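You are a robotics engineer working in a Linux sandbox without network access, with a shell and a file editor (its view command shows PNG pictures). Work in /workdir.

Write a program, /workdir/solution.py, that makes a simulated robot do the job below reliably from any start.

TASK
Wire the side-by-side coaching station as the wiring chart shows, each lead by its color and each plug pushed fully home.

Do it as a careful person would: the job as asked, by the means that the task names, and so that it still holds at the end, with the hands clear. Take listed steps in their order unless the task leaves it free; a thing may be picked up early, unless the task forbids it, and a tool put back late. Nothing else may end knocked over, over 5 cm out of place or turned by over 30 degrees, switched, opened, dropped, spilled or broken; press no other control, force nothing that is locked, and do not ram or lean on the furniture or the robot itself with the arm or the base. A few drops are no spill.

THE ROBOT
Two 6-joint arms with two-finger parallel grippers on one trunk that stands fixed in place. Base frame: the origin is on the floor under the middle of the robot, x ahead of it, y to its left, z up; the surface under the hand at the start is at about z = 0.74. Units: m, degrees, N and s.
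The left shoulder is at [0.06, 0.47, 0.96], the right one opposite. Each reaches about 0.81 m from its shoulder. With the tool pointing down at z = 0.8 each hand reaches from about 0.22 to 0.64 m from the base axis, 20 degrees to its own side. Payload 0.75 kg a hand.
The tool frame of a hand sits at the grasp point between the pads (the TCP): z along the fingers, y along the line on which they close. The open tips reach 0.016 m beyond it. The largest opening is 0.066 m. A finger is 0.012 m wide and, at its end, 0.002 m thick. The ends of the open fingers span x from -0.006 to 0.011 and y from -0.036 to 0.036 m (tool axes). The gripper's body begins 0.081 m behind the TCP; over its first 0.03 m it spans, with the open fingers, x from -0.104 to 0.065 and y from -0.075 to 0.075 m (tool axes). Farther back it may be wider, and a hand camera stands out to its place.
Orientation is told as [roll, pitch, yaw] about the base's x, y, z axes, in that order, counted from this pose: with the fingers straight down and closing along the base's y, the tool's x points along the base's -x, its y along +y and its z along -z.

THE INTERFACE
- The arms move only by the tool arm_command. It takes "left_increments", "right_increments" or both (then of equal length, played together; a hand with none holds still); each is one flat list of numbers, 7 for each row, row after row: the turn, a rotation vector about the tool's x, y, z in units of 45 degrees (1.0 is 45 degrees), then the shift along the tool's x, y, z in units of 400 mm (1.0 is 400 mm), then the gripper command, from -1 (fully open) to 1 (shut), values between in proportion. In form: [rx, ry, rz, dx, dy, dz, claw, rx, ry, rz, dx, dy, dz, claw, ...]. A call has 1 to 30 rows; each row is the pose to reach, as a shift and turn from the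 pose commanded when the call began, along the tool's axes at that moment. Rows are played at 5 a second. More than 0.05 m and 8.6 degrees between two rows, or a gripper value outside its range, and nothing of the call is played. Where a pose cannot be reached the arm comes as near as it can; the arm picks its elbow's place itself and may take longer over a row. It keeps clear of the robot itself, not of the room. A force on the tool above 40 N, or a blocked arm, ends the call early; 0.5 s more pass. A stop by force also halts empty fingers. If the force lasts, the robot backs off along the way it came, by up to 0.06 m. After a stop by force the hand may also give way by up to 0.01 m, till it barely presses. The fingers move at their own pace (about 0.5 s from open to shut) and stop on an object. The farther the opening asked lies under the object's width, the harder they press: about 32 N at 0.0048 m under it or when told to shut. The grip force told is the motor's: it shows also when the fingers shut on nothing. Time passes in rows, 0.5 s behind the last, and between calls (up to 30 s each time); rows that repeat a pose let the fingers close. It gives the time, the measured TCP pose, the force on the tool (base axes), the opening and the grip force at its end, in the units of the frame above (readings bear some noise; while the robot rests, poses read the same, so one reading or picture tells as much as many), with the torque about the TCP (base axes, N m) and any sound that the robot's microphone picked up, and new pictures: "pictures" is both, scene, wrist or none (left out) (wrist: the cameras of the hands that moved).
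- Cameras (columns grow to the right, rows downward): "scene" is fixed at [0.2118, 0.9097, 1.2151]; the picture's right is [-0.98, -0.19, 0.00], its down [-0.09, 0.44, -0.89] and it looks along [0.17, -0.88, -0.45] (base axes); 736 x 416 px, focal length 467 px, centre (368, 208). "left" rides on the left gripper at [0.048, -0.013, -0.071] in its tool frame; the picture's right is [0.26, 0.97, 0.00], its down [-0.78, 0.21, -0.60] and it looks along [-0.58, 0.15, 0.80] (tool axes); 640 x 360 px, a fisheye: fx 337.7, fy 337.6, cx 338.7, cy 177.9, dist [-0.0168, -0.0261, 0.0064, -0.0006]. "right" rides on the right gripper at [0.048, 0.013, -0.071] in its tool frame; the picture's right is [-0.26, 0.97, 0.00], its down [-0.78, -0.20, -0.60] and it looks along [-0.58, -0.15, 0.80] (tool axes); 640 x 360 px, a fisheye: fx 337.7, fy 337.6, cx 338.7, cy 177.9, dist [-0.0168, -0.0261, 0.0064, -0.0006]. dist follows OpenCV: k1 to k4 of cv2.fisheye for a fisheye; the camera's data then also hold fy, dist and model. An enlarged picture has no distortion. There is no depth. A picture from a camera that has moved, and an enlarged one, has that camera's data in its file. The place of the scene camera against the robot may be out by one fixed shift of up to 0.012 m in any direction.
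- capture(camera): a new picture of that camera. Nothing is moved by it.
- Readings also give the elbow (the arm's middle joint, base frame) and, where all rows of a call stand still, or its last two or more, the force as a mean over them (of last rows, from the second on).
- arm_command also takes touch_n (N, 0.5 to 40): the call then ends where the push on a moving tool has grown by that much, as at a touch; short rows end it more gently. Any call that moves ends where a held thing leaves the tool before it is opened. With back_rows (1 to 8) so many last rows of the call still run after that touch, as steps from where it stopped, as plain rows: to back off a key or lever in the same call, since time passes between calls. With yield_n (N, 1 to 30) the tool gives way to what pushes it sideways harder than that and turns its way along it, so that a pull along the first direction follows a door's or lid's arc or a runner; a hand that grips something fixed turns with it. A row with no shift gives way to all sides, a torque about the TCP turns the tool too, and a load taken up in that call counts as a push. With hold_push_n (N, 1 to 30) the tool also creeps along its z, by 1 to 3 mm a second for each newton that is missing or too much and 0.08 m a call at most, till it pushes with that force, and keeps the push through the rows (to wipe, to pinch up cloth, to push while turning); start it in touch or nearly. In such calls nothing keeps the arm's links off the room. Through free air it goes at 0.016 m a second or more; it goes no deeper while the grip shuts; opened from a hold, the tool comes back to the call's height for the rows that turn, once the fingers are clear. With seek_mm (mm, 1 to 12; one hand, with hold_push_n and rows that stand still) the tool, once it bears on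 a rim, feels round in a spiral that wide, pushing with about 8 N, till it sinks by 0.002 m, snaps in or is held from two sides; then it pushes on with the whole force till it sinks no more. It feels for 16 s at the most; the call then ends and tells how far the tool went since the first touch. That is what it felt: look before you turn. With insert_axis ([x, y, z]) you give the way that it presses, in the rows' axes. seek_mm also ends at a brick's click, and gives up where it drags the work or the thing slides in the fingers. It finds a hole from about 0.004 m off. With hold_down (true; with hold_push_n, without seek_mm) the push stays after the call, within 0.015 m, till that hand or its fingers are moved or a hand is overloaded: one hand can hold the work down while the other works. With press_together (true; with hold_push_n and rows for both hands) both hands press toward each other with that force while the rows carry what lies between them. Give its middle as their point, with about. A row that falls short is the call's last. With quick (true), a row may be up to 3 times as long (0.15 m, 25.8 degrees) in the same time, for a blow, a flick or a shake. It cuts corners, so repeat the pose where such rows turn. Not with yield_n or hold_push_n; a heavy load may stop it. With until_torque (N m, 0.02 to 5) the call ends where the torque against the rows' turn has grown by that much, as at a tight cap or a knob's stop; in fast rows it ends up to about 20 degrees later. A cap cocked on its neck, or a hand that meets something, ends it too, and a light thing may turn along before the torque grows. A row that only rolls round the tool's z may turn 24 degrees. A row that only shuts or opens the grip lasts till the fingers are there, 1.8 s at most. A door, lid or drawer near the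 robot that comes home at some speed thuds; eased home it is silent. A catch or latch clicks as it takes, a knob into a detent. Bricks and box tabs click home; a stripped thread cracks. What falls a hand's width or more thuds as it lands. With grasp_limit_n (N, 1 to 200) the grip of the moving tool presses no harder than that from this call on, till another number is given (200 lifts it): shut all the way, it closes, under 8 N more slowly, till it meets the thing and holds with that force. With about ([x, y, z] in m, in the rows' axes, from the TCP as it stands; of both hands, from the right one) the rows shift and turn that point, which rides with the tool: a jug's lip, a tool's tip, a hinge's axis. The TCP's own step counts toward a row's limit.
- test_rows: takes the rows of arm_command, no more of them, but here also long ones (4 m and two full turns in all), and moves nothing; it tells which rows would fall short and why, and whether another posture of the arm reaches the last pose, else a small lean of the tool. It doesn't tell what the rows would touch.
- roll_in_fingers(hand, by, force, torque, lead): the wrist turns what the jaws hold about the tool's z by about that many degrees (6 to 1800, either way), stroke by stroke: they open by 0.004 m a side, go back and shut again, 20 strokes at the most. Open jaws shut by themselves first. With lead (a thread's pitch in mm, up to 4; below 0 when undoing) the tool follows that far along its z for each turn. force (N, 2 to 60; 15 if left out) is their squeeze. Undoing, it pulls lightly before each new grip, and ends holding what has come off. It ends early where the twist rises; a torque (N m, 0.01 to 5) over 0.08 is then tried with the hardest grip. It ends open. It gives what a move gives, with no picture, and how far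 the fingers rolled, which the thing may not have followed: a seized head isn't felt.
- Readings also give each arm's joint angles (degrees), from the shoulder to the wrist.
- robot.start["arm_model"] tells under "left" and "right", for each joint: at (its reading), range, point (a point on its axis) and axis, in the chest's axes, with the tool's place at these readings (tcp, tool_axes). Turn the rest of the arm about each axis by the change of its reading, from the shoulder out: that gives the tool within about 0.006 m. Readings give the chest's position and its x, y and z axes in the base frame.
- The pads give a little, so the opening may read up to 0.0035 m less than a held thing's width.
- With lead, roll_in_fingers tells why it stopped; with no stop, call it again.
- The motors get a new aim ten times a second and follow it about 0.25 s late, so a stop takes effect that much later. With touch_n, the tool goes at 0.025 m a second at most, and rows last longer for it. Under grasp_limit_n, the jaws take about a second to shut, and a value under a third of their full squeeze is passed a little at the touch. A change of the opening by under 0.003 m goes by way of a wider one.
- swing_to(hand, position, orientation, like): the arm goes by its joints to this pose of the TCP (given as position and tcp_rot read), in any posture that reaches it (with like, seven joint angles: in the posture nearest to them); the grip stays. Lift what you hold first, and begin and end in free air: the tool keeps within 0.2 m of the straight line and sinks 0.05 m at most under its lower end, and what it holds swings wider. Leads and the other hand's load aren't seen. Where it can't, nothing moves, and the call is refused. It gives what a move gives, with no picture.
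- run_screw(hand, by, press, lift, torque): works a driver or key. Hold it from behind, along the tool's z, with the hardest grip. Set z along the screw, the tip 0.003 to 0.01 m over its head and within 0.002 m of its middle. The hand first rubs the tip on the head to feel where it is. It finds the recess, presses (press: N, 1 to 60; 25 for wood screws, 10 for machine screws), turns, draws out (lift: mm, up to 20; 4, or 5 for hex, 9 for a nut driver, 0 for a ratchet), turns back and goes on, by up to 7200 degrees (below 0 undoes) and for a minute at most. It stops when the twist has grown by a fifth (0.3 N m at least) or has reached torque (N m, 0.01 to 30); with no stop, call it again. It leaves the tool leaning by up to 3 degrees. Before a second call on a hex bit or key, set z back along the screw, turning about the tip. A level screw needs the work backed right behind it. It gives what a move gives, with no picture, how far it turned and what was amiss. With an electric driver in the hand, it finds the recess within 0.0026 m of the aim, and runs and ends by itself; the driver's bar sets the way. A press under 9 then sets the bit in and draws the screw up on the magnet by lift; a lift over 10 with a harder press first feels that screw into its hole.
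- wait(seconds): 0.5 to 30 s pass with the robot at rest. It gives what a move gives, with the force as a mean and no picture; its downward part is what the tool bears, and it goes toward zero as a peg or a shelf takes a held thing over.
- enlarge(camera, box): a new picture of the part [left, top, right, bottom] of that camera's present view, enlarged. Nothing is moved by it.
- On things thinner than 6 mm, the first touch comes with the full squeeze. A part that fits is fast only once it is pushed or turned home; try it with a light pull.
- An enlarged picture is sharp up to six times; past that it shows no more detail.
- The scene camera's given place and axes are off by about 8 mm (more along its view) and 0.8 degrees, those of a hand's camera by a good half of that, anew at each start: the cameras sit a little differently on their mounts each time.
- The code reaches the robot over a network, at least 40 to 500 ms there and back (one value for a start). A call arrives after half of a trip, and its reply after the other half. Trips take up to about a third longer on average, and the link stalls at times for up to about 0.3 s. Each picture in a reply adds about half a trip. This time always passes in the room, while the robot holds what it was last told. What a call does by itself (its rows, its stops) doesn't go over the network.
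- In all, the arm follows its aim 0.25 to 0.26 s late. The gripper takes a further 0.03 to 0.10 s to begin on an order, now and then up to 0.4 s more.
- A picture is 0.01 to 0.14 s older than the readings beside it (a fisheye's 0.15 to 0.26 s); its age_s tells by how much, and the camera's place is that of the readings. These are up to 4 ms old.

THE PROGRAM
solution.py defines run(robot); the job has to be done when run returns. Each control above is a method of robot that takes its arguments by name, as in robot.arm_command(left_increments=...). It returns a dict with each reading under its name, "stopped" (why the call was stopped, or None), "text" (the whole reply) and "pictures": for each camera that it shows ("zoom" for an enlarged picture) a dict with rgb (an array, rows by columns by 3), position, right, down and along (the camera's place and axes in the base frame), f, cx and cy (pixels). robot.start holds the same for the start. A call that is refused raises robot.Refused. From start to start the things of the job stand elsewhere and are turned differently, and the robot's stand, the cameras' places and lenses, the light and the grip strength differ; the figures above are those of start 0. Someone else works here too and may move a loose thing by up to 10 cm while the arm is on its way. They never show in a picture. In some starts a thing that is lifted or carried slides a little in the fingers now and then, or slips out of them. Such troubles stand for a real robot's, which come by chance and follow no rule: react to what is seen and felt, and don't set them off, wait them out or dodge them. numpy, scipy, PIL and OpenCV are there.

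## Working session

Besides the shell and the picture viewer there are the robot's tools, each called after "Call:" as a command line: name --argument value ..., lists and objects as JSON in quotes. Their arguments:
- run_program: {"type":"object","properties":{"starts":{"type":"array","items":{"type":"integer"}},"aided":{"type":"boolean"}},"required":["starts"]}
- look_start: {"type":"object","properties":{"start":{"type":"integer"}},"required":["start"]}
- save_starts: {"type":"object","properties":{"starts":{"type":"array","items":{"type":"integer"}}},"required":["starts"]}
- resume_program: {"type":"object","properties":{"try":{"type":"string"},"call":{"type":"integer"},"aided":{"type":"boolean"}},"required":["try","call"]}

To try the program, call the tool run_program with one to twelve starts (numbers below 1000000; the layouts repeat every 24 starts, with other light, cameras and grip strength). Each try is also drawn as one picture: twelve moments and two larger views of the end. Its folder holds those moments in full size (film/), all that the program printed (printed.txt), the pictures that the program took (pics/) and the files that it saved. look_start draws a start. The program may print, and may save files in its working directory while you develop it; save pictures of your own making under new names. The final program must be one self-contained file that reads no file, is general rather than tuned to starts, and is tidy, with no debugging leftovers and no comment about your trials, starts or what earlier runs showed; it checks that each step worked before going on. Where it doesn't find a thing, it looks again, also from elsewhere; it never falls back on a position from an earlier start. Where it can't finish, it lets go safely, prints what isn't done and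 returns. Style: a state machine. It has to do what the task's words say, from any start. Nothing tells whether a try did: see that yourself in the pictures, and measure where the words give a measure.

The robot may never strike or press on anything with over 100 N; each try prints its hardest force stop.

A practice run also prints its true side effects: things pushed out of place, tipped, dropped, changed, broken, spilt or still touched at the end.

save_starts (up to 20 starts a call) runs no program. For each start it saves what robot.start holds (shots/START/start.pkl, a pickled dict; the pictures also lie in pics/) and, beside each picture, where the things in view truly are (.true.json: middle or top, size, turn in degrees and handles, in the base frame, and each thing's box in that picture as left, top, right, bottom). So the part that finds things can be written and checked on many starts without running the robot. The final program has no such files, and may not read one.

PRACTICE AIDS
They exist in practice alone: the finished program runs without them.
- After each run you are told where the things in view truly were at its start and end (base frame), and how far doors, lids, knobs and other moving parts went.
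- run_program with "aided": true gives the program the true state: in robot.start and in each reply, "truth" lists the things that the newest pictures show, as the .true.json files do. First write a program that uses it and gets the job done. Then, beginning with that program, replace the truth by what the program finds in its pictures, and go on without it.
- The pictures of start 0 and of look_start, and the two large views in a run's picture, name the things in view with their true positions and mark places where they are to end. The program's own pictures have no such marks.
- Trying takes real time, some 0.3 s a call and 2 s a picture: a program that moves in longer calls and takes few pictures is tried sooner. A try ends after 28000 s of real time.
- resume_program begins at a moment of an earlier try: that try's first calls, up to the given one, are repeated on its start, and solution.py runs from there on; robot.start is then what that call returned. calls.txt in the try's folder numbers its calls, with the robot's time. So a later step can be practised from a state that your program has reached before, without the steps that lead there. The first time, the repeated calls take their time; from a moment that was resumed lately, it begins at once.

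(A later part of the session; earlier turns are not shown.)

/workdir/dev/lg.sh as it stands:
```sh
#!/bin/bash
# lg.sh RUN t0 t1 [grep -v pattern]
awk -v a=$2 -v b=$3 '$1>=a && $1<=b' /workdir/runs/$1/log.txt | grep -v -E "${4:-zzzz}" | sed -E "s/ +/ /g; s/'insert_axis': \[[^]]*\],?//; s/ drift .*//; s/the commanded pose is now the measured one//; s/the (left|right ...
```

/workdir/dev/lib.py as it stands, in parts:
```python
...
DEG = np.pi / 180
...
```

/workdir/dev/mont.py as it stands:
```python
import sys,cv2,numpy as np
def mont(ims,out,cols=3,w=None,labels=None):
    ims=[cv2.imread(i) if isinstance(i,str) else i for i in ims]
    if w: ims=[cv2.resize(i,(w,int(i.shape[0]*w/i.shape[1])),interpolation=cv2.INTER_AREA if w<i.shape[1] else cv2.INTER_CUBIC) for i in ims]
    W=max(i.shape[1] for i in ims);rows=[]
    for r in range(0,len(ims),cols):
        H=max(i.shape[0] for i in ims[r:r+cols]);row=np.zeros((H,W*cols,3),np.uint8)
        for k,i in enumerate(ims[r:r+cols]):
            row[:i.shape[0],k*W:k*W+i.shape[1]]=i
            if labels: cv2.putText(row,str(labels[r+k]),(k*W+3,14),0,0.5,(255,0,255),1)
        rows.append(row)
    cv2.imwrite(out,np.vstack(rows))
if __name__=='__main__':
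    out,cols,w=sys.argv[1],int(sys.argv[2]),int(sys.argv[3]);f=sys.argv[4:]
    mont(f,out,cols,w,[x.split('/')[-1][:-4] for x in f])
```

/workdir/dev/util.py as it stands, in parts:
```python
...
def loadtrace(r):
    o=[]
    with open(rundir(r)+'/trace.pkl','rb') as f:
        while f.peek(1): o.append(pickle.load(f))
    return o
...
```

```bash
cd /workdir/dev; ./lg.sh 016_start67 440 640 "learn|plug |view " | cut -c1-230
```

```text
 447.4 #222 r [-17.9 -92.4 41.1] F [-5.8 -6.8 4.2] gap 14.1 {'hold_push_n': 19, 'seek_mm': 1.5, } went: [0.007, 0.0004, -0.0002] | heard: snap | stopped in row 6 (right hand): it sank and bears again, or is held from two sides; 
 447.4 pose pushed [ 2.22 -92.59 26.13] [-1.33 2.58 1.02]
 447.4 == let_go blue console NET 0.25
 449.3 #223 r [-18.1 -92.7 41.1] F [ 2.3 2.1 -0.3] gap 24.0 
 451.0 #224 r [-36.2 -93.4 78.7] F [ 5.4 6.1 -1.3] gap 24.0 
 451.0 == choose blue console NET 0.25
 451.0 order green:252 black:250
 451.0 == choose_grasp black console NET 0
 451.0 grasp left [-251.86 73.64 6.5 ] 79.13 lean 22.0 roll 0.0 False -1.81
 451.0 == approach black splitter PHONE 0
 456.0 #225 r [-279.2 -507.2 215.7] F [ 3.3 -0.2 0.1] gap 24.0   [ 0.44 0.35 -0.87 -1.4 1.08 1.05] [-0.86 2.58 -2.69]
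 459.7 #226 l [-255.2 64.7 60.7] F [ 0.7 -0.5 1.3] gap 44.2   [ 0.07 -0.71 -0.72 0.51 0.22 -0.32] [-0.53 5.62 -7.87]
 459.7 lying 0.68 0.76 2.43 -1.18 5.08
 459.7 pose hover [-249.92 84.7 6.5 ] [ 0. 0. 78.94]
 459.7 TRUTH hover [0.328, 0.114, 0.746] err [19.09 7.59 -0.88] yaw -12.0 tilt 90 [0.74, 0.753]
 459.7 close 0.74
 459.7 hindrance 0.02 -15.5 pitch -0.0 roll 0.0 covered False room 13.0
 459.7 == take black splitter PHONE 0
 462.7 #228 l [-253.2 70.6 39.2] F [ 1.5 -1.4 0.9] gap 28.2   [ 0.12 -0.45 -0. -0.02 -0.14 -0.09] [-0.14 2.16 -3.3 ]
 463.8 #229 l [-253.6 69.4 21.4] F [-0.8 1.7 2.1] gap 28.2   [ 0.01 -0.23 -0.07 0. 0.05 0.01] [-0.47 0.99 -2.08]
 465.1 #230 l [-252.9 69. 17.9] F [-3.9 4. 4.6] gap 21.8   [ 0.01 -0.22 0.2 0.08 -0.3 -0.14] [ 0.16 0.61 -0.67]
 466.4 #231 l [-251.8 68.4 17.7] F [-2. 3.2 5. ] gap 14.1 
 466.4 pose gripped [-248.66 84.69 5.74] [ 0.04 -0.26 79.13]
 466.4 TRUTH gripped [0.329, 0.114, 0.747] err [18.79 7.62 0.91] yaw -12.0 tilt 90 [0.74, 0.754]
 466.4 aloft 0 14.1
 466.4 == lift black splitter PHONE 0
 468.5 #232 l [-253.4 56.7 67.9] F [ 0.6 1.2 -1.9] gap 14.1   [ 0.13 -0.52 0.79 0.09 -0.5 0.01] [ 1.9 -0.65 -0.65]
 468.5 fits 0.52 0.54 [ 0.01 1.94 -0.11 0.27 -0.26 0.47]
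 468.5 lifted 0.52 [ 0. 0.82 -0.24 1.5 -0.02 -0.42]
 468.5 pose lifted [-249.92 74.55 55.51] [-0.36 0.5 78.88]
 468.5 TRUTH lifted [0.328, 0.102, 0.797] err [19.38 5.81 1.01] yaw -11.0 tilt 90 [0.79, 0.803]
 468.5 == carry black splitter PHONE 0
 473.9 #234 l [-52. 65.3 34. ] F [ 1. -1. 1.7] gap 14.1   [-0.09 -0.6 -0. -0.56 0.17 -0.02] [-2.77 -0.66 -6.43]
 473.9 == align black splitter PHONE 0
 473.9 located 15 15 2 2
 473.9 fits 0.5 0.5 [-0.01 0.49 0.61 -0.26 0.12 0.09]
 473.9 in hand 0.5 [ 0.01 -0.43 0.44 0.4 0.25 -0.3 ]
 473.9 pose align [-33.31 65.85 21.07] [-0.03 0.31 0.58]
 473.9 TRUTH align [0.533, 0.104, 0.762] err [16.99 8.85 0.14] yaw -90.0 tilt 89 [0.756, 0.769]
 475.6 #236 l [-45.6 64.8 37.2] F [-3.8 2.7 0.8] gap 14.1   [-0.11 -0.25 -0.2 -0.4 0.26 0. ] [-2.4 -0.89 -3.78]
 476.4 #237 l [-38.5 65.3 39.6] F [-4. 3.6 0.9] gap 14.1   [ 0.03 -0.36 0.5 -0.29 -0.34 0.4 ] [ 0.26 -0.32 -1.37]
 477.3 #238 l [-34.6 65.3 40.6] F [-4.4 4. 0.5] gap 14.1   [ 0.02 -0.12 0.27 -0.41 -0.29 0.59] [-0.38 -0.35 -0.32]
 477.3 pose before [-15.95 65.58 27.78] [ 0.08 0.31 -0.25]
 477.3 TRUTH before [0.551, 0.104, 0.769] err [17.65 9.27 0.41] yaw -91.0 tilt 89 [0.762, 0.776]
 477.3 == insert black splitter PHONE 0
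 495.0 #239 l [-25.9 63.3 39.9] F [-11.3 1.6 2.1] gap 14.1 {'hold_push_n': 19, 'seek_mm': 1.5, } went: [0.003, -0.0003, -0.0001]
 495.8 #240 l [-26.2 63.5 39.6] F [-5.9 -3. -0.2] gap 14.1 
 495.8 pose pushed [-8.69 63.83 25.51] [ 1.08 4.63 -0.25]
 495.8 TRUTH pushed [0.556, 0.102, 0.769] err [15.37 9.11 1.8 ] yaw -90.0 tilt 99 [0.758, 0.779]
 497.8 #242 l [-38.9 68.1 62.7] F [ 4. -5.1 -1.7] gap 14.1   [ 1.37 0.01 5.22 -3.86 -6.02 4.83] [10.7 2.31 21.87]
 497.8 == align black splitter PHONE 0
 497.8 located 27 31 0 0
 497.8 fits 0.32 0.54 [ -0.04 -15.75 0.34 -1.37 0.49 3.16]
 497.8 in hand 0.54 [ -0.1 -14.16 0.78 -1.53 0.45 3.16]
 497.8 pose align [-22.92 68.91 52.48] [ 0.18 -12.07 1.2 ]
 497.8 TRUTH align [0.544, 0.107, 0.792] err [17.18 9.08 1.26] yaw -90.0 tilt 101 [0.781, 0.803]
 500.4 #244 l [-36.3 65.7 41.2] F [-4.3 4.7 1.1] gap 14.1   [ 0.01 -0.55 1. 0.08 -0.36 -0.01] [ 1.88 -1.06 -0.49]
 501.3 #245 l [-33.1 66.3 41.4] F [-5.1 4.5 1. ] gap 14.1   [ 0.03 -0.18 0.31 -0.1 -0.06 0.01] [ 0.61 -0.47 -0.27]
 502.1 #246 l [-29.2 67.3 40.6] F [-5.3 4.2 1.2] gap 14.1   [ 0.07 0.08 -0.37 -0.14 0.38 0.06] [-0.06 0.45 -1.06]
 503.3 #247 l [-39.3 66.2 43.1] F [ 5.3 -5.5 -1.9] gap 14.1   [-0.22 0.44 -0.62 0.36 0.36 -0.24] [-1.15 -0.56 1.45]
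 504.4 #248 l [-33.3 67.3 40.1] F [-4.9 3.6 0.1] gap 14.1   [ 0.1 -0.06 -0.21 -0.11 0.36 -0.25] [ 0.41 0.53 -1.57]
 505.3 #249 l [-28.9 67.2 40.9] F [-5.4 3.5 0.1] gap 14.1   [ 0.07 -0.01 -0.13 -0.1 0.19 0.25] [ 0.23 0.35 -0.76]
 505.3 pose before [-15.28 66.27 27.45] [-0.07 0.02 -0.16]
 505.3 TRUTH before [0.552, 0.106, 0.77] err [17.79 10.56 1.87] yaw -92.0 tilt 89 [0.763, 0.777]
 505.3 == insert black splitter PHONE 0
 509.4 #250 l [-4.7 68.5 62.9] F [-7.4 4.2 -0.7] gap 0.0 {'hold_push_n': 19, 'seek_mm': 2.5, } went: [0.0139, 0.0031, 0.0223] | stopped in row 6 (left hand): the held thing left the tool; 
 509.4 pose pushed [ 9.22 68.13 49.3 ] [-1.76 1.2 -1.43]
 509.4 TRUTH pushed [0.566, 0.105, 0.769] err [ 7.28 7.68 -21.23] yaw -92.0 tilt 88 [0.761, 0.776]
 511.5 #252 l [-44. 67.2 42.4] F [ 6.4 -5.3 1.6] gap 0.0   [ 0.07 0.28 -0.44 0.22 0.55 -0.21] [1.2 0.76 0.81]
 512.8 #253 l [-44.6 67.3 42. ] F [ 3.6 -2.3 -0.3] gap 17.9 
 514.4 #254 l [-50.7 69.8 90.2] F [ 0.5 -0.1 -1.4] gap 17.9 
 514.4 == check black splitter PHONE 0
 519.0 #255 l [-24.6 81.4 146.3] F [-1.5 0. 0.9] gap 65.9   [-0.06 -1.16 0.36 0.17 -0.05 0.06] [ -0.26 0.05 -10.12]
 519.0 located 42 116 0 0
 519.0 seat 0.72 [-2.67 -0.56 -0.38] splitter PHONE
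 519.0 == press black splitter PHONE 1.0
 523.8 #257 l [-50.7 68.3 68.3] F [ 0.2 -0.5 1.3] gap 28.2   [ 0.09 -0.32 -0.71 0.37 0.59 -0.36] [-0.98 2.82 -6.54]
 524.7 #258 l [-46.9 66.5 56.1] F [-4. 4. 0.8] gap 28.2   [ 0.01 -0.13 -0.03 -0.14 -0.29 -0.05] [-1.12 1.05 -1.77]
 525.8 #259 l [-41.3 65.4 40.6] F [-3.3 4.5 1.5] gap 28.2   [ 0.1 -0.07 0.14 -0.31 0. 0.27] [ 0.41 -0.08 -0.19]
 526.6 #260 l [-37.4 64.2 39.8] F [-4.1 4.5 1.4] gap 28.2   [-0.05 -0.17 0.33 -0.05 -0.07 -0.02] [ 0.36 -1.2 -0.05]
 527.9 #261 l [-37.1 64.7 39.5] F [-6.5 5. 1.9] gap 10.2 
 535.1 #262 l [-33.5 63.3 37.8] F [-5.1 3.8 2.3] gap 10.2 {'hold_push_n': 24, 'seek_mm': 4, } went: [0.0036, -0.001, -0.0012] | heard: snap | stopped in row 6 (left hand): it sank and bears again, or is held from two sides; 
 536.6 #263 l [-33.4 62.8 36.6] F [ 2.1 -2.9 0.3] gap 20.2 
 538.2 #264 l [-43.2 64.1 81.5] F [ 5.3 -4.5 -1.5] gap 20.2 
 538.2 == check black splitter PHONE 1.0
 543.0 #265 l [-23.6 81.9 153.1] F [-3.4 1.9 0.3] gap 65.9   [ 0.16 -0.22 -0.27 -0.28 0.41 0.18] [ 0.72 0.52 -3.34]
 543.0 located 41 119 0 0
 543.0 seat 0.59 [-0.59 -0.99 -0.65] splitter PHONE
 543.0 == choose black splitter PHONE 1.0
 543.0 order green:252 black:-132
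 543.0 == search black splitter PHONE 1.0
 546.3 #267 l [-247.4 104.2 221.1] F [ 2.5 -3. -0.6] gap 65.9   [-0.33 0.64 -0.55 0.59 0.58 -0.41] [-0.81 0.28 1.82]
 546.3 located 38 74 4 4
 546.3 == choose_grasp black splitter PHONE 1.0
 546.3 grasp left [-185.01 121.1 6.5 ] 126.95 lean 30.0 roll 12.0 False 1.54
 546.3 == approach black console AUDIO 1.0
 554.8 #269 l [-168.7 111.3 67.8] F [ 0.6 -0.7 0.9] gap 44.2 
 555.9 #270 l [-168.4 111.5 66.6] F [-0.1 -1.4 1. ] gap 44.2   [ 0. 0.2 -1.4 -0.1 0.93 0.13] [-2.51 1.66 -4.47]
 555.9 lying 0.69 0.72 0.79 0.04 5.18
 555.9 pose hover [-191.33 129.44 6.5 ] [ 0. 0. 128.27]
 555.9 TRUTH hover [0.394, 0.161, 0.746] err [15.96 8.62 -0.95] yaw 37.0 tilt 90 [0.74, 0.753]
 555.9 close 0.71
 555.9 hindrance 0.14 -15.5 pitch -0.0 roll 0.0 covered False room 7.0
 555.9 == take black console AUDIO 1.0
 558.3 #272 l [-177.5 116.6 44.6] F [ 5.8 -5. -2.4] gap 24.0   [-0.05 -0.03 0.1 0.08 -0.04 0.02] [ 0.11 -0.24 0.09]
 560.0 #273 l [-176.6 116. 21.8] F [-4.5 4.2 0.7] gap 24.0   [-0. -0.24 0.33 0.02 0.12 0. ] [ 0.98 -0.78 -1.15]
 561.2 #274 l [-176.4 116. 21.3] F [-4.7 4.4 0.3] gap 19.8 
 562.4 #275 l [-177.1 116.3 20.5] F [ 4. -3.7 -0.2] gap 19.8   [-0.01 -0.13 0.36 0.02 -0.23 0.03] [ 0.57 -0.45 0.4 ]
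 563.7 #276 l [-177.7 115.9 21.3] F [ 4.7 -3.7 -0.2] gap 14.1 
 563.7 pose gripped [-191.34 128.57 7.23] [ 6.37 13.65 127.57]
 563.7 TRUTH gripped [0.394, 0.161, 0.748] err [15.99 9.52 0.28] yaw 37.0 tilt 91 [0.74, 0.756]
 563.7 aloft 0.4 14.1
 563.7 == lift black console AUDIO 1.0
 565.2 #277 l [-162.9 107.5 70.3] F [-4.7 4.4 0. ] gap 14.1   [-0.04 -0.5 0.86 0.06 -0.35 0.17] [ 0.99 -1. -0.76]
 565.2 fits 0.5 0.53 [-0. -0.05 -1.33 1.89 -0.56 0.55]
 565.2 lifted 0.5 [-0.01 -0.71 -0.79 2.33 -0.36 0.25]
 565.2 pose lifted [-177.7 122.28 56.53] [ 7.17 13.06 126.61]
 565.2 TRUTH lifted [0.409, 0.153, 0.797] err [17.74 8.3 0.11] yaw 37.0 tilt 91 [0.789, 0.806]
 565.2 == carry black console AUDIO 1.0
 572.5 #279 l [-51.9 -19.9 64.3] F [-0.4 0.3 0.3] gap 14.1 
 573.8 #280 l [-54.2 -15.8 36.2] F [-2.9 4.3 1.5] gap 14.1   [ 0.07 -0.04 -0.88 0.14 -0.53 -0.09] [-2.7 5.84 -6.17]
 573.8 == align black console AUDIO 1.0
 573.8 located 19 19 2 2
 573.8 fits 0.5 0.52 [-0.01 -1. 0.73 1.22 0.7 -0.89]
 573.8 in hand 0.5 [-0. -0.52 0.36 0.6 0.22 -0.42]
 573.8 pose align [-32.47 -17.86 21. ] [-3.25 0.46 -2.46]
 573.8 TRUTH align [0.534, 0.022, 0.762] err [18.4 9.91 0.55] yaw -92.0 tilt 90 [0.755, 0.769]
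 575.5 #282 l [-45.7 -20. 43.8] F [-3.5 4.7 0.6] gap 14.1   [ 0. 0.13 -0.2 0.34 0.03 -0.24] [0.4 0.77 0.67]
 576.4 #283 l [-40.8 -21.6 43.8] F [-4.6 5.4 0.7] gap 14.1   [ 0.01 -0.04 0.13 0.08 0.19 0.11] [ 0.84 -0.78 0.62]
 577.2 #284 l [-36.3 -21. 43.5] F [-4.4 5.4 2.3] gap 14.1   [ 0.09 -0.3 0.78 -0.46 -0.55 0.33] [ 0.8 -0.25 0.37]
 577.2 pose before [-14.75 -24.31 28.46] [-0.06 0.25 0.19]
 577.2 TRUTH before [0.552, 0.016, 0.769] err [18.81 11.23 0.09] yaw -92.0 tilt 90 [0.762, 0.777]
 577.2 == insert black console AUDIO 1.0
 581.8 #285 l [ -6.9 -23.4 73.3] F [ 2.3 -3.1 3.7] gap 0.0 {'hold_push_n': 19, 'seek_mm': 1.5, } went: [0.021, -0.0003, 0.0304] | stopped in row 6 (left hand): the held thing left the tool; 
 581.8 pose pushed [ 13.85 -25.71 58.17] [-4.77 0.9 -2.69]
 581.8 TRUTH pushed [0.563, 0.015, 0.769] err [ 1.21 11.25 -29.75] yaw -90.0 tilt 88 [0.761, 0.776]
 584.2 #287 l [-52. -18.8 39.4] F [ 5.2 -5.9 -1.1] gap 0.0   [ 0.09 0.11 -1. 0.67 0.68 -0.58] [-0.03 2.94 -3.57]
 585.4 #288 l [-52.3 -18.9 39.9] F [ 1.9 -1.4 -2.4] gap 17.9 
 587.1 #289 l [-66.5 -20.6 95.4] F [ 4.3 -4.4 -1. ] gap 17.9 
 587.1 == check black console AUDIO 1.0
 589.6 #290 l [-95.7 -67.1 136.5] F [-2.7 6.9 -0.2] gap 65.9   [-0.23 -0.4 0. 0.1 -0.11 0.16] [-2.18 -0.72 -4.43]
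 589.6 located 163 212 0 0
 589.6 seat 0.61 [ 2.31 0.29 -0.74] console NET
 589.6 seat 0.21 [-6.35 -2.04 -0.13] console AUDIO
 589.6 == choose black console AUDIO 2.0
 589.6 order green:252 black:-132
 589.6 == search black console AUDIO 2.0
 592.6 #292 l [-152.7 -16.6 208.8] F [ 3.8 -5.8 -0.2] gap 65.9   [-0.25 0.79 -0.92 0.27 0.23 -0.5 ] [-2.67 0.99 2.71]
 592.6 located 195 308 0 0
 597.8 #294 l [-74.3 42.9 203. ] F [-5.6 3.5 -2. ] gap 65.9   [ 0.32 -0.49 0.26 -0.59 -0.01 0.36] [ 1.52 0.35 -3.04]
 597.8 located 251 325 0 0
 597.8 == choose_grasp black console AUDIO 2.0
 597.8 grasp left [-13.2 -38.72 6.5 ] 6.49 lean 38.0 roll -12.0 False 4.41
 597.8 == approach black console AUDIO 2.0
 604.8 #296 l [-39.4 -33.6 68.3] F [0. 0. 0.4] gap 43.8   [-0. -0.38 0.23 0.19 -0.01 -0.11] [ 0.36 0.07 -2.54]
 604.8 lying 0.15 0.21 17.09 42.89 12.03
 604.8 pose hover [-12.07 -34.38 8.21] [41.08 19.68 2.45]
 604.8 TRUTH hover [0.562, 0.012, 0.766] err [25.86 19.34 14.15] yaw -81.0 tilt 95 [0.758, 0.775]
 604.8 close 0.18
 604.8 !! it is not where it was seen
 604.8 == choose black console AUDIO 2.25
 604.8 order green:252 black:-247
 604.8 == search black console AUDIO 2.25
 609.3 #298 l [-151. -17.5 207.8] F [ 3.4 -4.8 -0.5] gap 65.9   [-0.07 0.34 -0.28 -0.05 0.1 0.1 ] [-1.03 0.01 1.79]
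 609.3 located 200 309 0 0
 614.5 #300 l [-53.5 41.9 204.4] F [-6.3 5.2 -1.3] gap 65.9   [ 0.19 -0.89 1.32 -0.31 -0.47 -0.03] [ 2.32 -0.68 -1.61]
 614.5 located 257 342 0 0
 614.5 == choose_grasp black console AUDIO 2.25
 614.5 == choose_cord black None 2.25
 619.2 #302 l [-80.6 33.4 206.3] F [ 7.2 -6.2 1.2] gap 65.9   [-0.05 -0.22 0.81 -0.08 -0.7 -0.36] [-0.56 -0.59 2.09]
 619.2 cord left [-49.89 -45.65 2. ] -3.21 lean 22.0 roll -12.0 False Tow(end=array([-13.04, -38.38, 6.5 ]), length=40.0)
 619.2 == approach black None 2.75
 630.0 #304 l [-62.9 -34.8 67.3] F [0.8 0. 0.8] gap 43.8   [-0. -0.66 0.92 0.37 -0.72 -0.06] [ 1.21 0.48 -2.38]
 630.0 pose hover [-35.2 -32.15 1.94] [ 0. 0.02 -5.99]
 630.0 TRUTH hover [0.562, 0.012, 0.766] err [49.57 14.26 23.51] yaw -81.0 tilt 95 [0.758, 0.775]
 630.0 close 0.34
 630.0 hindrance 0.0 -15.5 pitch 0.02 roll 0.0 covered False room 13.0
 630.0 !! it does not lie as it seemed to
 630.0 == choose black None 3.0
 630.0 order green:252 black:-254
 630.0 == search black None 3.0
 635.2 #306 l [-97.1 64.1 207.8] F [ 5.4 -4.2 -0.4] gap 65.9   [ 0.16 0.84 -1.2 -0.37 0.74 0.45] [-1.25 1.54 1.78]
 635.2 located 261 330 0 0
 635.2 == choose_grasp black None 3.0
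 635.2 == choose_cord black None 3.0
 638.8 #308 l [-41.2 74.2 181.2] F [-6.8 3.6 -1. ] gap 65.9   [ 0.03 -0.25 0.16 -0.31 0.09 0.09] [ 0.28 -0.92 -1.17]
 638.8 cord left [-55.76 -53.66 2. ] -6.69 lean 22.0 roll -12.0 False Tow(end=array([-17.6 , -46.22, 6.5 ]), length=40.0)
 638.8 == approach black None 3.5
```

```bash
cd /workdir/dev; cat ../src/05_dev.py; cat util.py; ls ../runs/016_start67 | head -20; grep -n -E "^ *(23[89]|24[0-2]|250|285)\b" ../runs/016_start67/calls.txt | cut -c1-300
```

```text
#DEV{
import pickle as _pickle, time as _time, os as _os
np.set_printoptions(precision=2, suppress=True, linewidth=250)
_state = {"t": 0, "n": 0, "calls": 0}
def note(*a):
    line = "%6.1f " % _state["t"] + " ".join(str(np.round(x, 2)) if isinstance(x, (float, np.floating)) else str(x) for x in a)
    if _os.environ.get("NOTE"): print(line)
    elif "runs/" in _os.getcwd(): open("log.txt", "a").write(line + "\n")
def trace(arm, options):
    r = arm.reply; _state["t"] = r["t"]; _state["calls"] += 1
    extra = [l for l in r["text"].split("\n") if not l.startswith(("left_", "right_", "left joints", "right joints", "chest", "t:", "stops so far"))]
    with open("trace.pkl", "ab") as f: _pickle.dump((arm.name, r["t"], arm.linkage.inverse(arm.aim, arm.q)[0], arm.q, arm.force, options, r["stopped"], arm.pose.R, arm.pose.p), f)
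    note("  #%d" % _state["calls"], arm.name[0], arm.pose.p.round(1), "F", arm.force, "gap", arm.gap, options or "", " | ".join(extra)[:400])
def _things(truth): return (truth["things"] if isinstance(truth, dict) else truth) or []
def keep(arm, view, picture, truth):
    _state["n"] += 1; _state["calls"] += 1; view.number = _state["n"]
    told = camera_pose(picture) @ arm.told_mount.inv
    note("  #%d view" % _state["calls"], _state["n"], arm.name[0], "f", view.f, "drift", told.p - arm.reading.p)
    view.truth = [dict(t, at=arm.calibration.base(1000 * np.array(t["centre"]))) for t in _things(truth) if "plug" in t["name"]]
    flush()
    _views.append((arm.name, view, arm.pose, arm.gap, arm.q))
_views = []
def flush(left=0):
    while len(_views) > left:
        name, v, tool, gap, q = _views.pop(0)
        _pickle.dump(dict(name=name, png=cv2.imencode(".png", v.rgb)[1], hidden=cv2.imencode(".png", v.hidden)[1], f=v.f, cx=v.centre[0], cy=v.centre[1],
                          pose=(v.pose.R, v.pose.p), tool=(tool.R, tool.p), gap=gap, q=q, truth=v.truth, marks=getattr(v, "marks", [])), open("view%03d.pkl" % v.number, "wb"))
def mark(views, colour, pose):
    for v in views: v.marks = getattr(v, "marks", []) + [(colour, pose.R, pose.p)]
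TUNE = {}
DEV_LIMIT = 1500
DEV_STOP = None
DEV_REAL = 5000
import threading as _threading
def _watchdog(t0=_time.time()):
    while _time.time() - t0 < DEV_REAL: _threading.Event().wait(5)
    note("WATCHDOG"); _os._exit(3)
if "runs/" in _os.getcwd(): _threading.Thread(target=_watchdog, daemon=True).start()
def truth_note(tag, arm, pose, colour):
    truth = arm.reply.get("truth")
    note("pose", tag, pose.p, rotvec(pose.R) / DEG)
    if truth:
        things = [t for t in (truth["things"] if isinstance(truth, dict) else truth) if t["name"] == colour + " plug"]
        mid = pose(((SHAPES[colour].tip[0] - 36) / 2, 0, 0))
        for t in sorted(things, key=lambda t: np.linalg.norm(arm.calibration.base(1000 * np.array(t["centre"])) - mid))[:1]:
            note("TRUTH", tag, t["centre"], "err", arm.calibration.base(1000 * np.array(t["centre"])) - mid, "yaw", t.get("yaw"), "tilt", t.get("tilt"), t.get("foot_top_z"))
#DEV}
import sys;sys.path.insert(0,'/workdir/dev')
from lib import *
import lib,pickle,glob,json,time
from mont import mont
np.set_printoptions(precision=2,suppress=True,linewidth=200)
def loadpic(f):
    j=json.load(open(f[:-4]+'.json'));j['rgb']=cv2.imread(f)[:,:,::-1].copy();return j
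def campose(j): return Pose(Rotation.from_matrix(np.array([j['right'],j['down'],j['along']]).T).as_matrix(),np.array(j['position'])*1000)
MOUNT={'left':Pose(Rotation.from_matrix(np.array([[.256,.967,0],[-.775,.206,-.597],[-.577,.153,.802]]).T).as_matrix(),(48,-13,-71)),
 'right':Pose(Rotation.from_matrix(np.array([[-.256,.967,0],[-.775,-.206,-.597],[-.577,-.153,.802]]).T).as_matrix(),(48,13,-71))}
def draw(v,parts,im=None,col=(255,0,255),spacing=1,gamma=1):
    if im is None: im=(255*(v.rgb[:,:,::-1]/255)**gamma).astype('u1').copy()
    for c,p,n in v.outline(parts,spacing):
        for u in v.project(p): cv2.circle(im,tuple(np.int32((u-.5)*16)),10,col,-1,cv2.LINE_AA,4)
    return im
ST={0:(-.72,474.81,-14.83),17:(-1.01,579.58,30.16),21:(.03,430.31,36.85),8:(.09,483.96,-112.55),9:(-.2,529.04,38.52),6:(.37,582.14,41.86)}
def station(s): return Pose(turn(ST[s][0]*DEG*Z),(*ST[s][1:],740.2))
def true_plugs(s):
    o={}
    for c in ('scene','left','right'):
        for t in json.load(open(f'/workdir/shots/{s%24}/pics/000_{c}.true.json'))['things']:
            if 'plug' in t['name']: o[tuple(t['centre'])]=t
    return list(o.values())
def rundir(r): return sorted(glob.glob(f'/workdir/runs/*{r}'))[-1]
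def loadview(r,n):
    d=pickle.load(open(f'{rundir(r)}/view{n:03d}.pkl','rb'));d['rgb']=cv2.imdecode(d['png'],1);v=View(d,Pose(*d['pose']));v.hidden=cv2.imdecode(d['hidden'],0)
    v.tool=Pose(*d['tool']);v.gap=d['gap'];v.name=d['name'];v.q=d['q'];v.marks=d['marks'];v.number=n;return v
def loadtrace(r):
    o=[]
    with open(rundir(r)+'/trace.pkl','rb') as f:
        while f.peek(1): o.append(pickle.load(f))
    return o
def crop(v,p,size,n=380):
    u=v.project(p);k=n/(size*v.pixels_per_mm(p));A=np.array([[k,0,n/2-k*u[0]+k/2-.5],[0,k,n/2-k*u[1]+k/2-.5]])
    return View(dict(rgb=cv2.warpAffine(v.rgb,A,(n,n),flags=cv2.INTER_CUBIC),f=v.f*k,cx=n/2+k*(v.centre[0]-u[0]),cy=n/2+k*(v.centre[1]-u[1])),v.pose)
calls.txt
film
film.png
log.txt
pics
printed.txt
solution.py
trace.pkl
view001.pkl
view002.pkl
view003.pkl
view004.pkl
view005.pkl
view006.pkl
view007.pkl
view008.pkl
view009.pkl
view010.pkl
view011.pkl
view012.pkl
238:238 463.8 s arm_command
239:239 465.1 s arm_command
240:240 466.4 s arm_command
241:241 468.5 s arm_command
242:242 468.6 s enlarge
250:250 496.0 s enlarge
285:285 562.4 s arm_command
```

```bash
cd /workdir/dev; cat > pu.py <<'E'
from util import *
# all pushes: posture before, motion, outcome
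rows=[]
for d in sorted(glob.glob('/workdir/runs/'+sys.argv[1])):
    T=loadtrace(d.split('/')[-1])
    L={round(float(l[:6]),1):l for l in open(d+'/log.txt') if 'hold_push_n' in l}
    for a,b in zip(T,T[1:]):
        if 'hold_push_n' in b[5]:
            l=L.get(round(b[1],1),'')
            rows.append((d.split('/')[-1],b[0][0],b[1],b[1]-a[1],a[3]/DEG,(b[3]-a[3])/DEG,b[8]-a[8],b[4],'snap' in l.partition('heard')[2],b[5]['hold_push_n'],b[5]['seek_mm'],(b[6] or '')[-30:]))
rows.sort(key=lambda r:r[4][1])
for r in rows:
    if r[4][1]>float(sys.argv[2]) or abs(r[6][2])>5: print(r[0][2:],r[1],'%5.0f %4.1fs'%r[2:4],r[4][1:5].round(0),r[5][1:5].round(1),r[6].round(1),r[7][0],*r[8:])
pickle.dump(rows,open('pu.pkl','wb'))
E
python pu.py '01[56]*' 58 | sed -E 's/ +/ /g'
```

```text
6_start56 l 439 17.4s [33. 98. -2. 43.] [ 0.6 -2.7 -5.9 4.6] [ 2. -0.7 6.8] -18.3 False 24 4 
6_start67 l 1281 13.7s [ 50. 69. -29. 40.] [ 3.5 -9. 4.8 7.3] [ 7.1 -10.9 5.3] -16.7 False 19 1.5 
6_start67 l 1320 17.1s [ 55. 57. -15. 53.] [ 6.3 -37.6 4.8 24.3] [ 53.4 -10. 134.2] -7.1 False 19 3.5 d pose is now the measured one
6_start67 l 1297 8.4s [ 55. 55. -14. 56.] [ 6. -9.4 1.4 5.8] [ 9.9 -1. -14.6] 0.9 False 19 2.5 
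6_start67 r 447 7.8s [ 58. 59. -44. 47.] [ 4.7 -10.8 7.6 4.9] [19.6 1.2 -0.6] -5.8 True 19 1.5 d pose is now the measured one
5_start39 l 326 4.2s [58. 48. -2. 73.] [ 9.1 -18.2 0.7 11.8] [16.6 -1. -0.4] -6.4 False 19 2.5 d pose is now the measured one
6_start64 r 514 4.4s [ 58. 51. -22. 59.] [ 5.3 -11.2 2.7 7. ] [17.8 0.4 -0.1] -2.9 True 19 1.5 d pose is now the measured one
6_start65 l 336 4.1s [58. 48. -2. 70.] [ 9.9 -19.8 0.8 12.3] [18.4 -1.9 -0.7] -8.3 False 19 2.5 d pose is now the measured one
6_start67 l 509 4.1s [58. 49. -7. 61.] [ 7.1 -18.7 0.8 12.7] [24.2 1.3 22. ] -7.4 False 19 2.5 d pose is now the measured one
6_start65 l 477 4.6s [ 59. 49. -16. 62.] [ 9.9 -20.5 2.5 13.2] [18.4 -1.9 -0.1] -1.0 True 19 1.5 d pose is now the measured one
6_start67 l 1094 2.8s [ 60. 56. -50. 42.] [ 3.3 -6.6 4.5 2.7] [ 8.3 -3.5 -5.5] -17.3 False 19 1.5 
6_start49 r 512 7.8s [ 60. 58. -52. 46.] [ 4.2 -10.5 9.4 3.9] [19.7 0.4 -0.6] -1.7 True 19 2.5 d pose is now the measured one
5_start34 r 296 5.3s [ 60. 52. -25. 52.] [ 5.5 -11.9 3.2 6.9] [17.8 0.5 1. ] -4.9 True 19 1.5 d pose is now the measured one
5_start36 r 609 5.6s [ 60. 48. -19. 62.] [ 5.3 -10.6 2.4 5.4] [17.4 0.7 -2.2] -1.8 True 19 1.5 d pose is now the measured one
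5_start47 r 395 4.4s [ 60. 50. -29. 53.] [ 5.1 -11.1 3.9 6.5] [15.9 1.7 0.4] -2.0 True 19 1.5 d pose is now the measured one
6_start64 r 310 4.7s [ 60. 50. -28. 52.] [ 4. -8.3 4.7 4.7] [11.8 1.4 -3.8] -0.4 False 19 1.5 d pose is now the measured one
5_start27 r 384 5.0s [ 60. 50. -32. 54.] [ 7.5 -16.4 6.2 9.9] [19.5 0.9 -0.1] -3.8 True 19 1.5 d pose is now the measured one
6_start59 r 268 4.4s [ 60. 49. -24. 55.] [ 5.3 -10.7 3.3 6.1] [16. 1.3 -3.6] -3.1 False 19 2.5 d pose is now the measured one
6_start67 l 948 6.3s [ 60. 49. -28. 46.] [ 5.4 -22.9 6.1 13.2] [47.6 2.1 63.5] -5.4 False 19 1.5 d pose is now the measured one
6_start49 r 495 3.9s [ 61. 64. -77. 47.] [ 2.5 -4.9 3.6 -0.8] [14.2 0.9 -6.1] -2.7 False 19 1.5 d pose is now the measured one
6_start67 l 1104 2.9s [ 61. 52. -48. 45.] [ 3.2 -6.8 3.5 2.9] [13.4 0.8 -1.9] -8.6 False 19 2.5 
6_start67 l 582 4.6s [ 61. 48. -27. 47.] [ 6.2 -18.6 5. 10.9] [29.4 -2.4 29.8] 2.3 False 19 1.5 d pose is now the measured one
6_start59 r 252 4.4s [ 61. 51. -39. 54.] [ 2.5 -5.1 3.7 1.7] [12.2 -0.6 -4. ] -0.1 False 19 1.5 d pose is now the measured one
5_start34 l 754 3.0s [ 61. 52. -44. 45.] [ 2.4 -4.2 3.9 1.5] [ 5. -1.1 -7.5] -17.8 False 19 1.5 
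6_start52 r 311 3.6s [ 62. 50. -39. 44.] [ 5.2 -11.3 5.2 5.3] [18.9 1.7 0.1] -2.8 True 19 1.5 d pose is now the measured one
5_start34 l 766 3.7s [ 62. 51. -44. 45.] [ 4.4 -9.3 4.3 4. ] [17.7 -0.6 -0.6] -0.3 True 19 2.5 d pose is now the measured one
6_start67 l 969 5.1s [ 62. 49. -43. 47.] [ 3.5 -8.2 6.1 5.5] [ 2.7 -2.8 -2. ] -1.8 True 24 4 d pose is now the measured one
6_start65 r 424 3.7s [ 63. 51. -49. 41.] [ 6.2 -13.6 6.9 5.7] [21.6 2.7 0.8] 1.0 True 19 1.5 d pose is now the measured one
6_start67 l 1108 3.9s [ 64. 45. -44. 48.] [ 4.3 -10.2 6.2 5.2] [11.9 -0.4 1.2] -0.3 True 24 4 d pose is now the measured one
5_start39 l 344 17.4s [67. 30. -1. 85.] [ 5. -10.7 1.5 7.4] [0.5 0.2 3.5] -11.6 False 24 4 
6_start65 l 354 17.5s [68. 30. -1. 82.] [ 2.6 -5.2 -0.8 3.4] [ 0.8 -0.7 0.1] -2.9 False 24 4 
```

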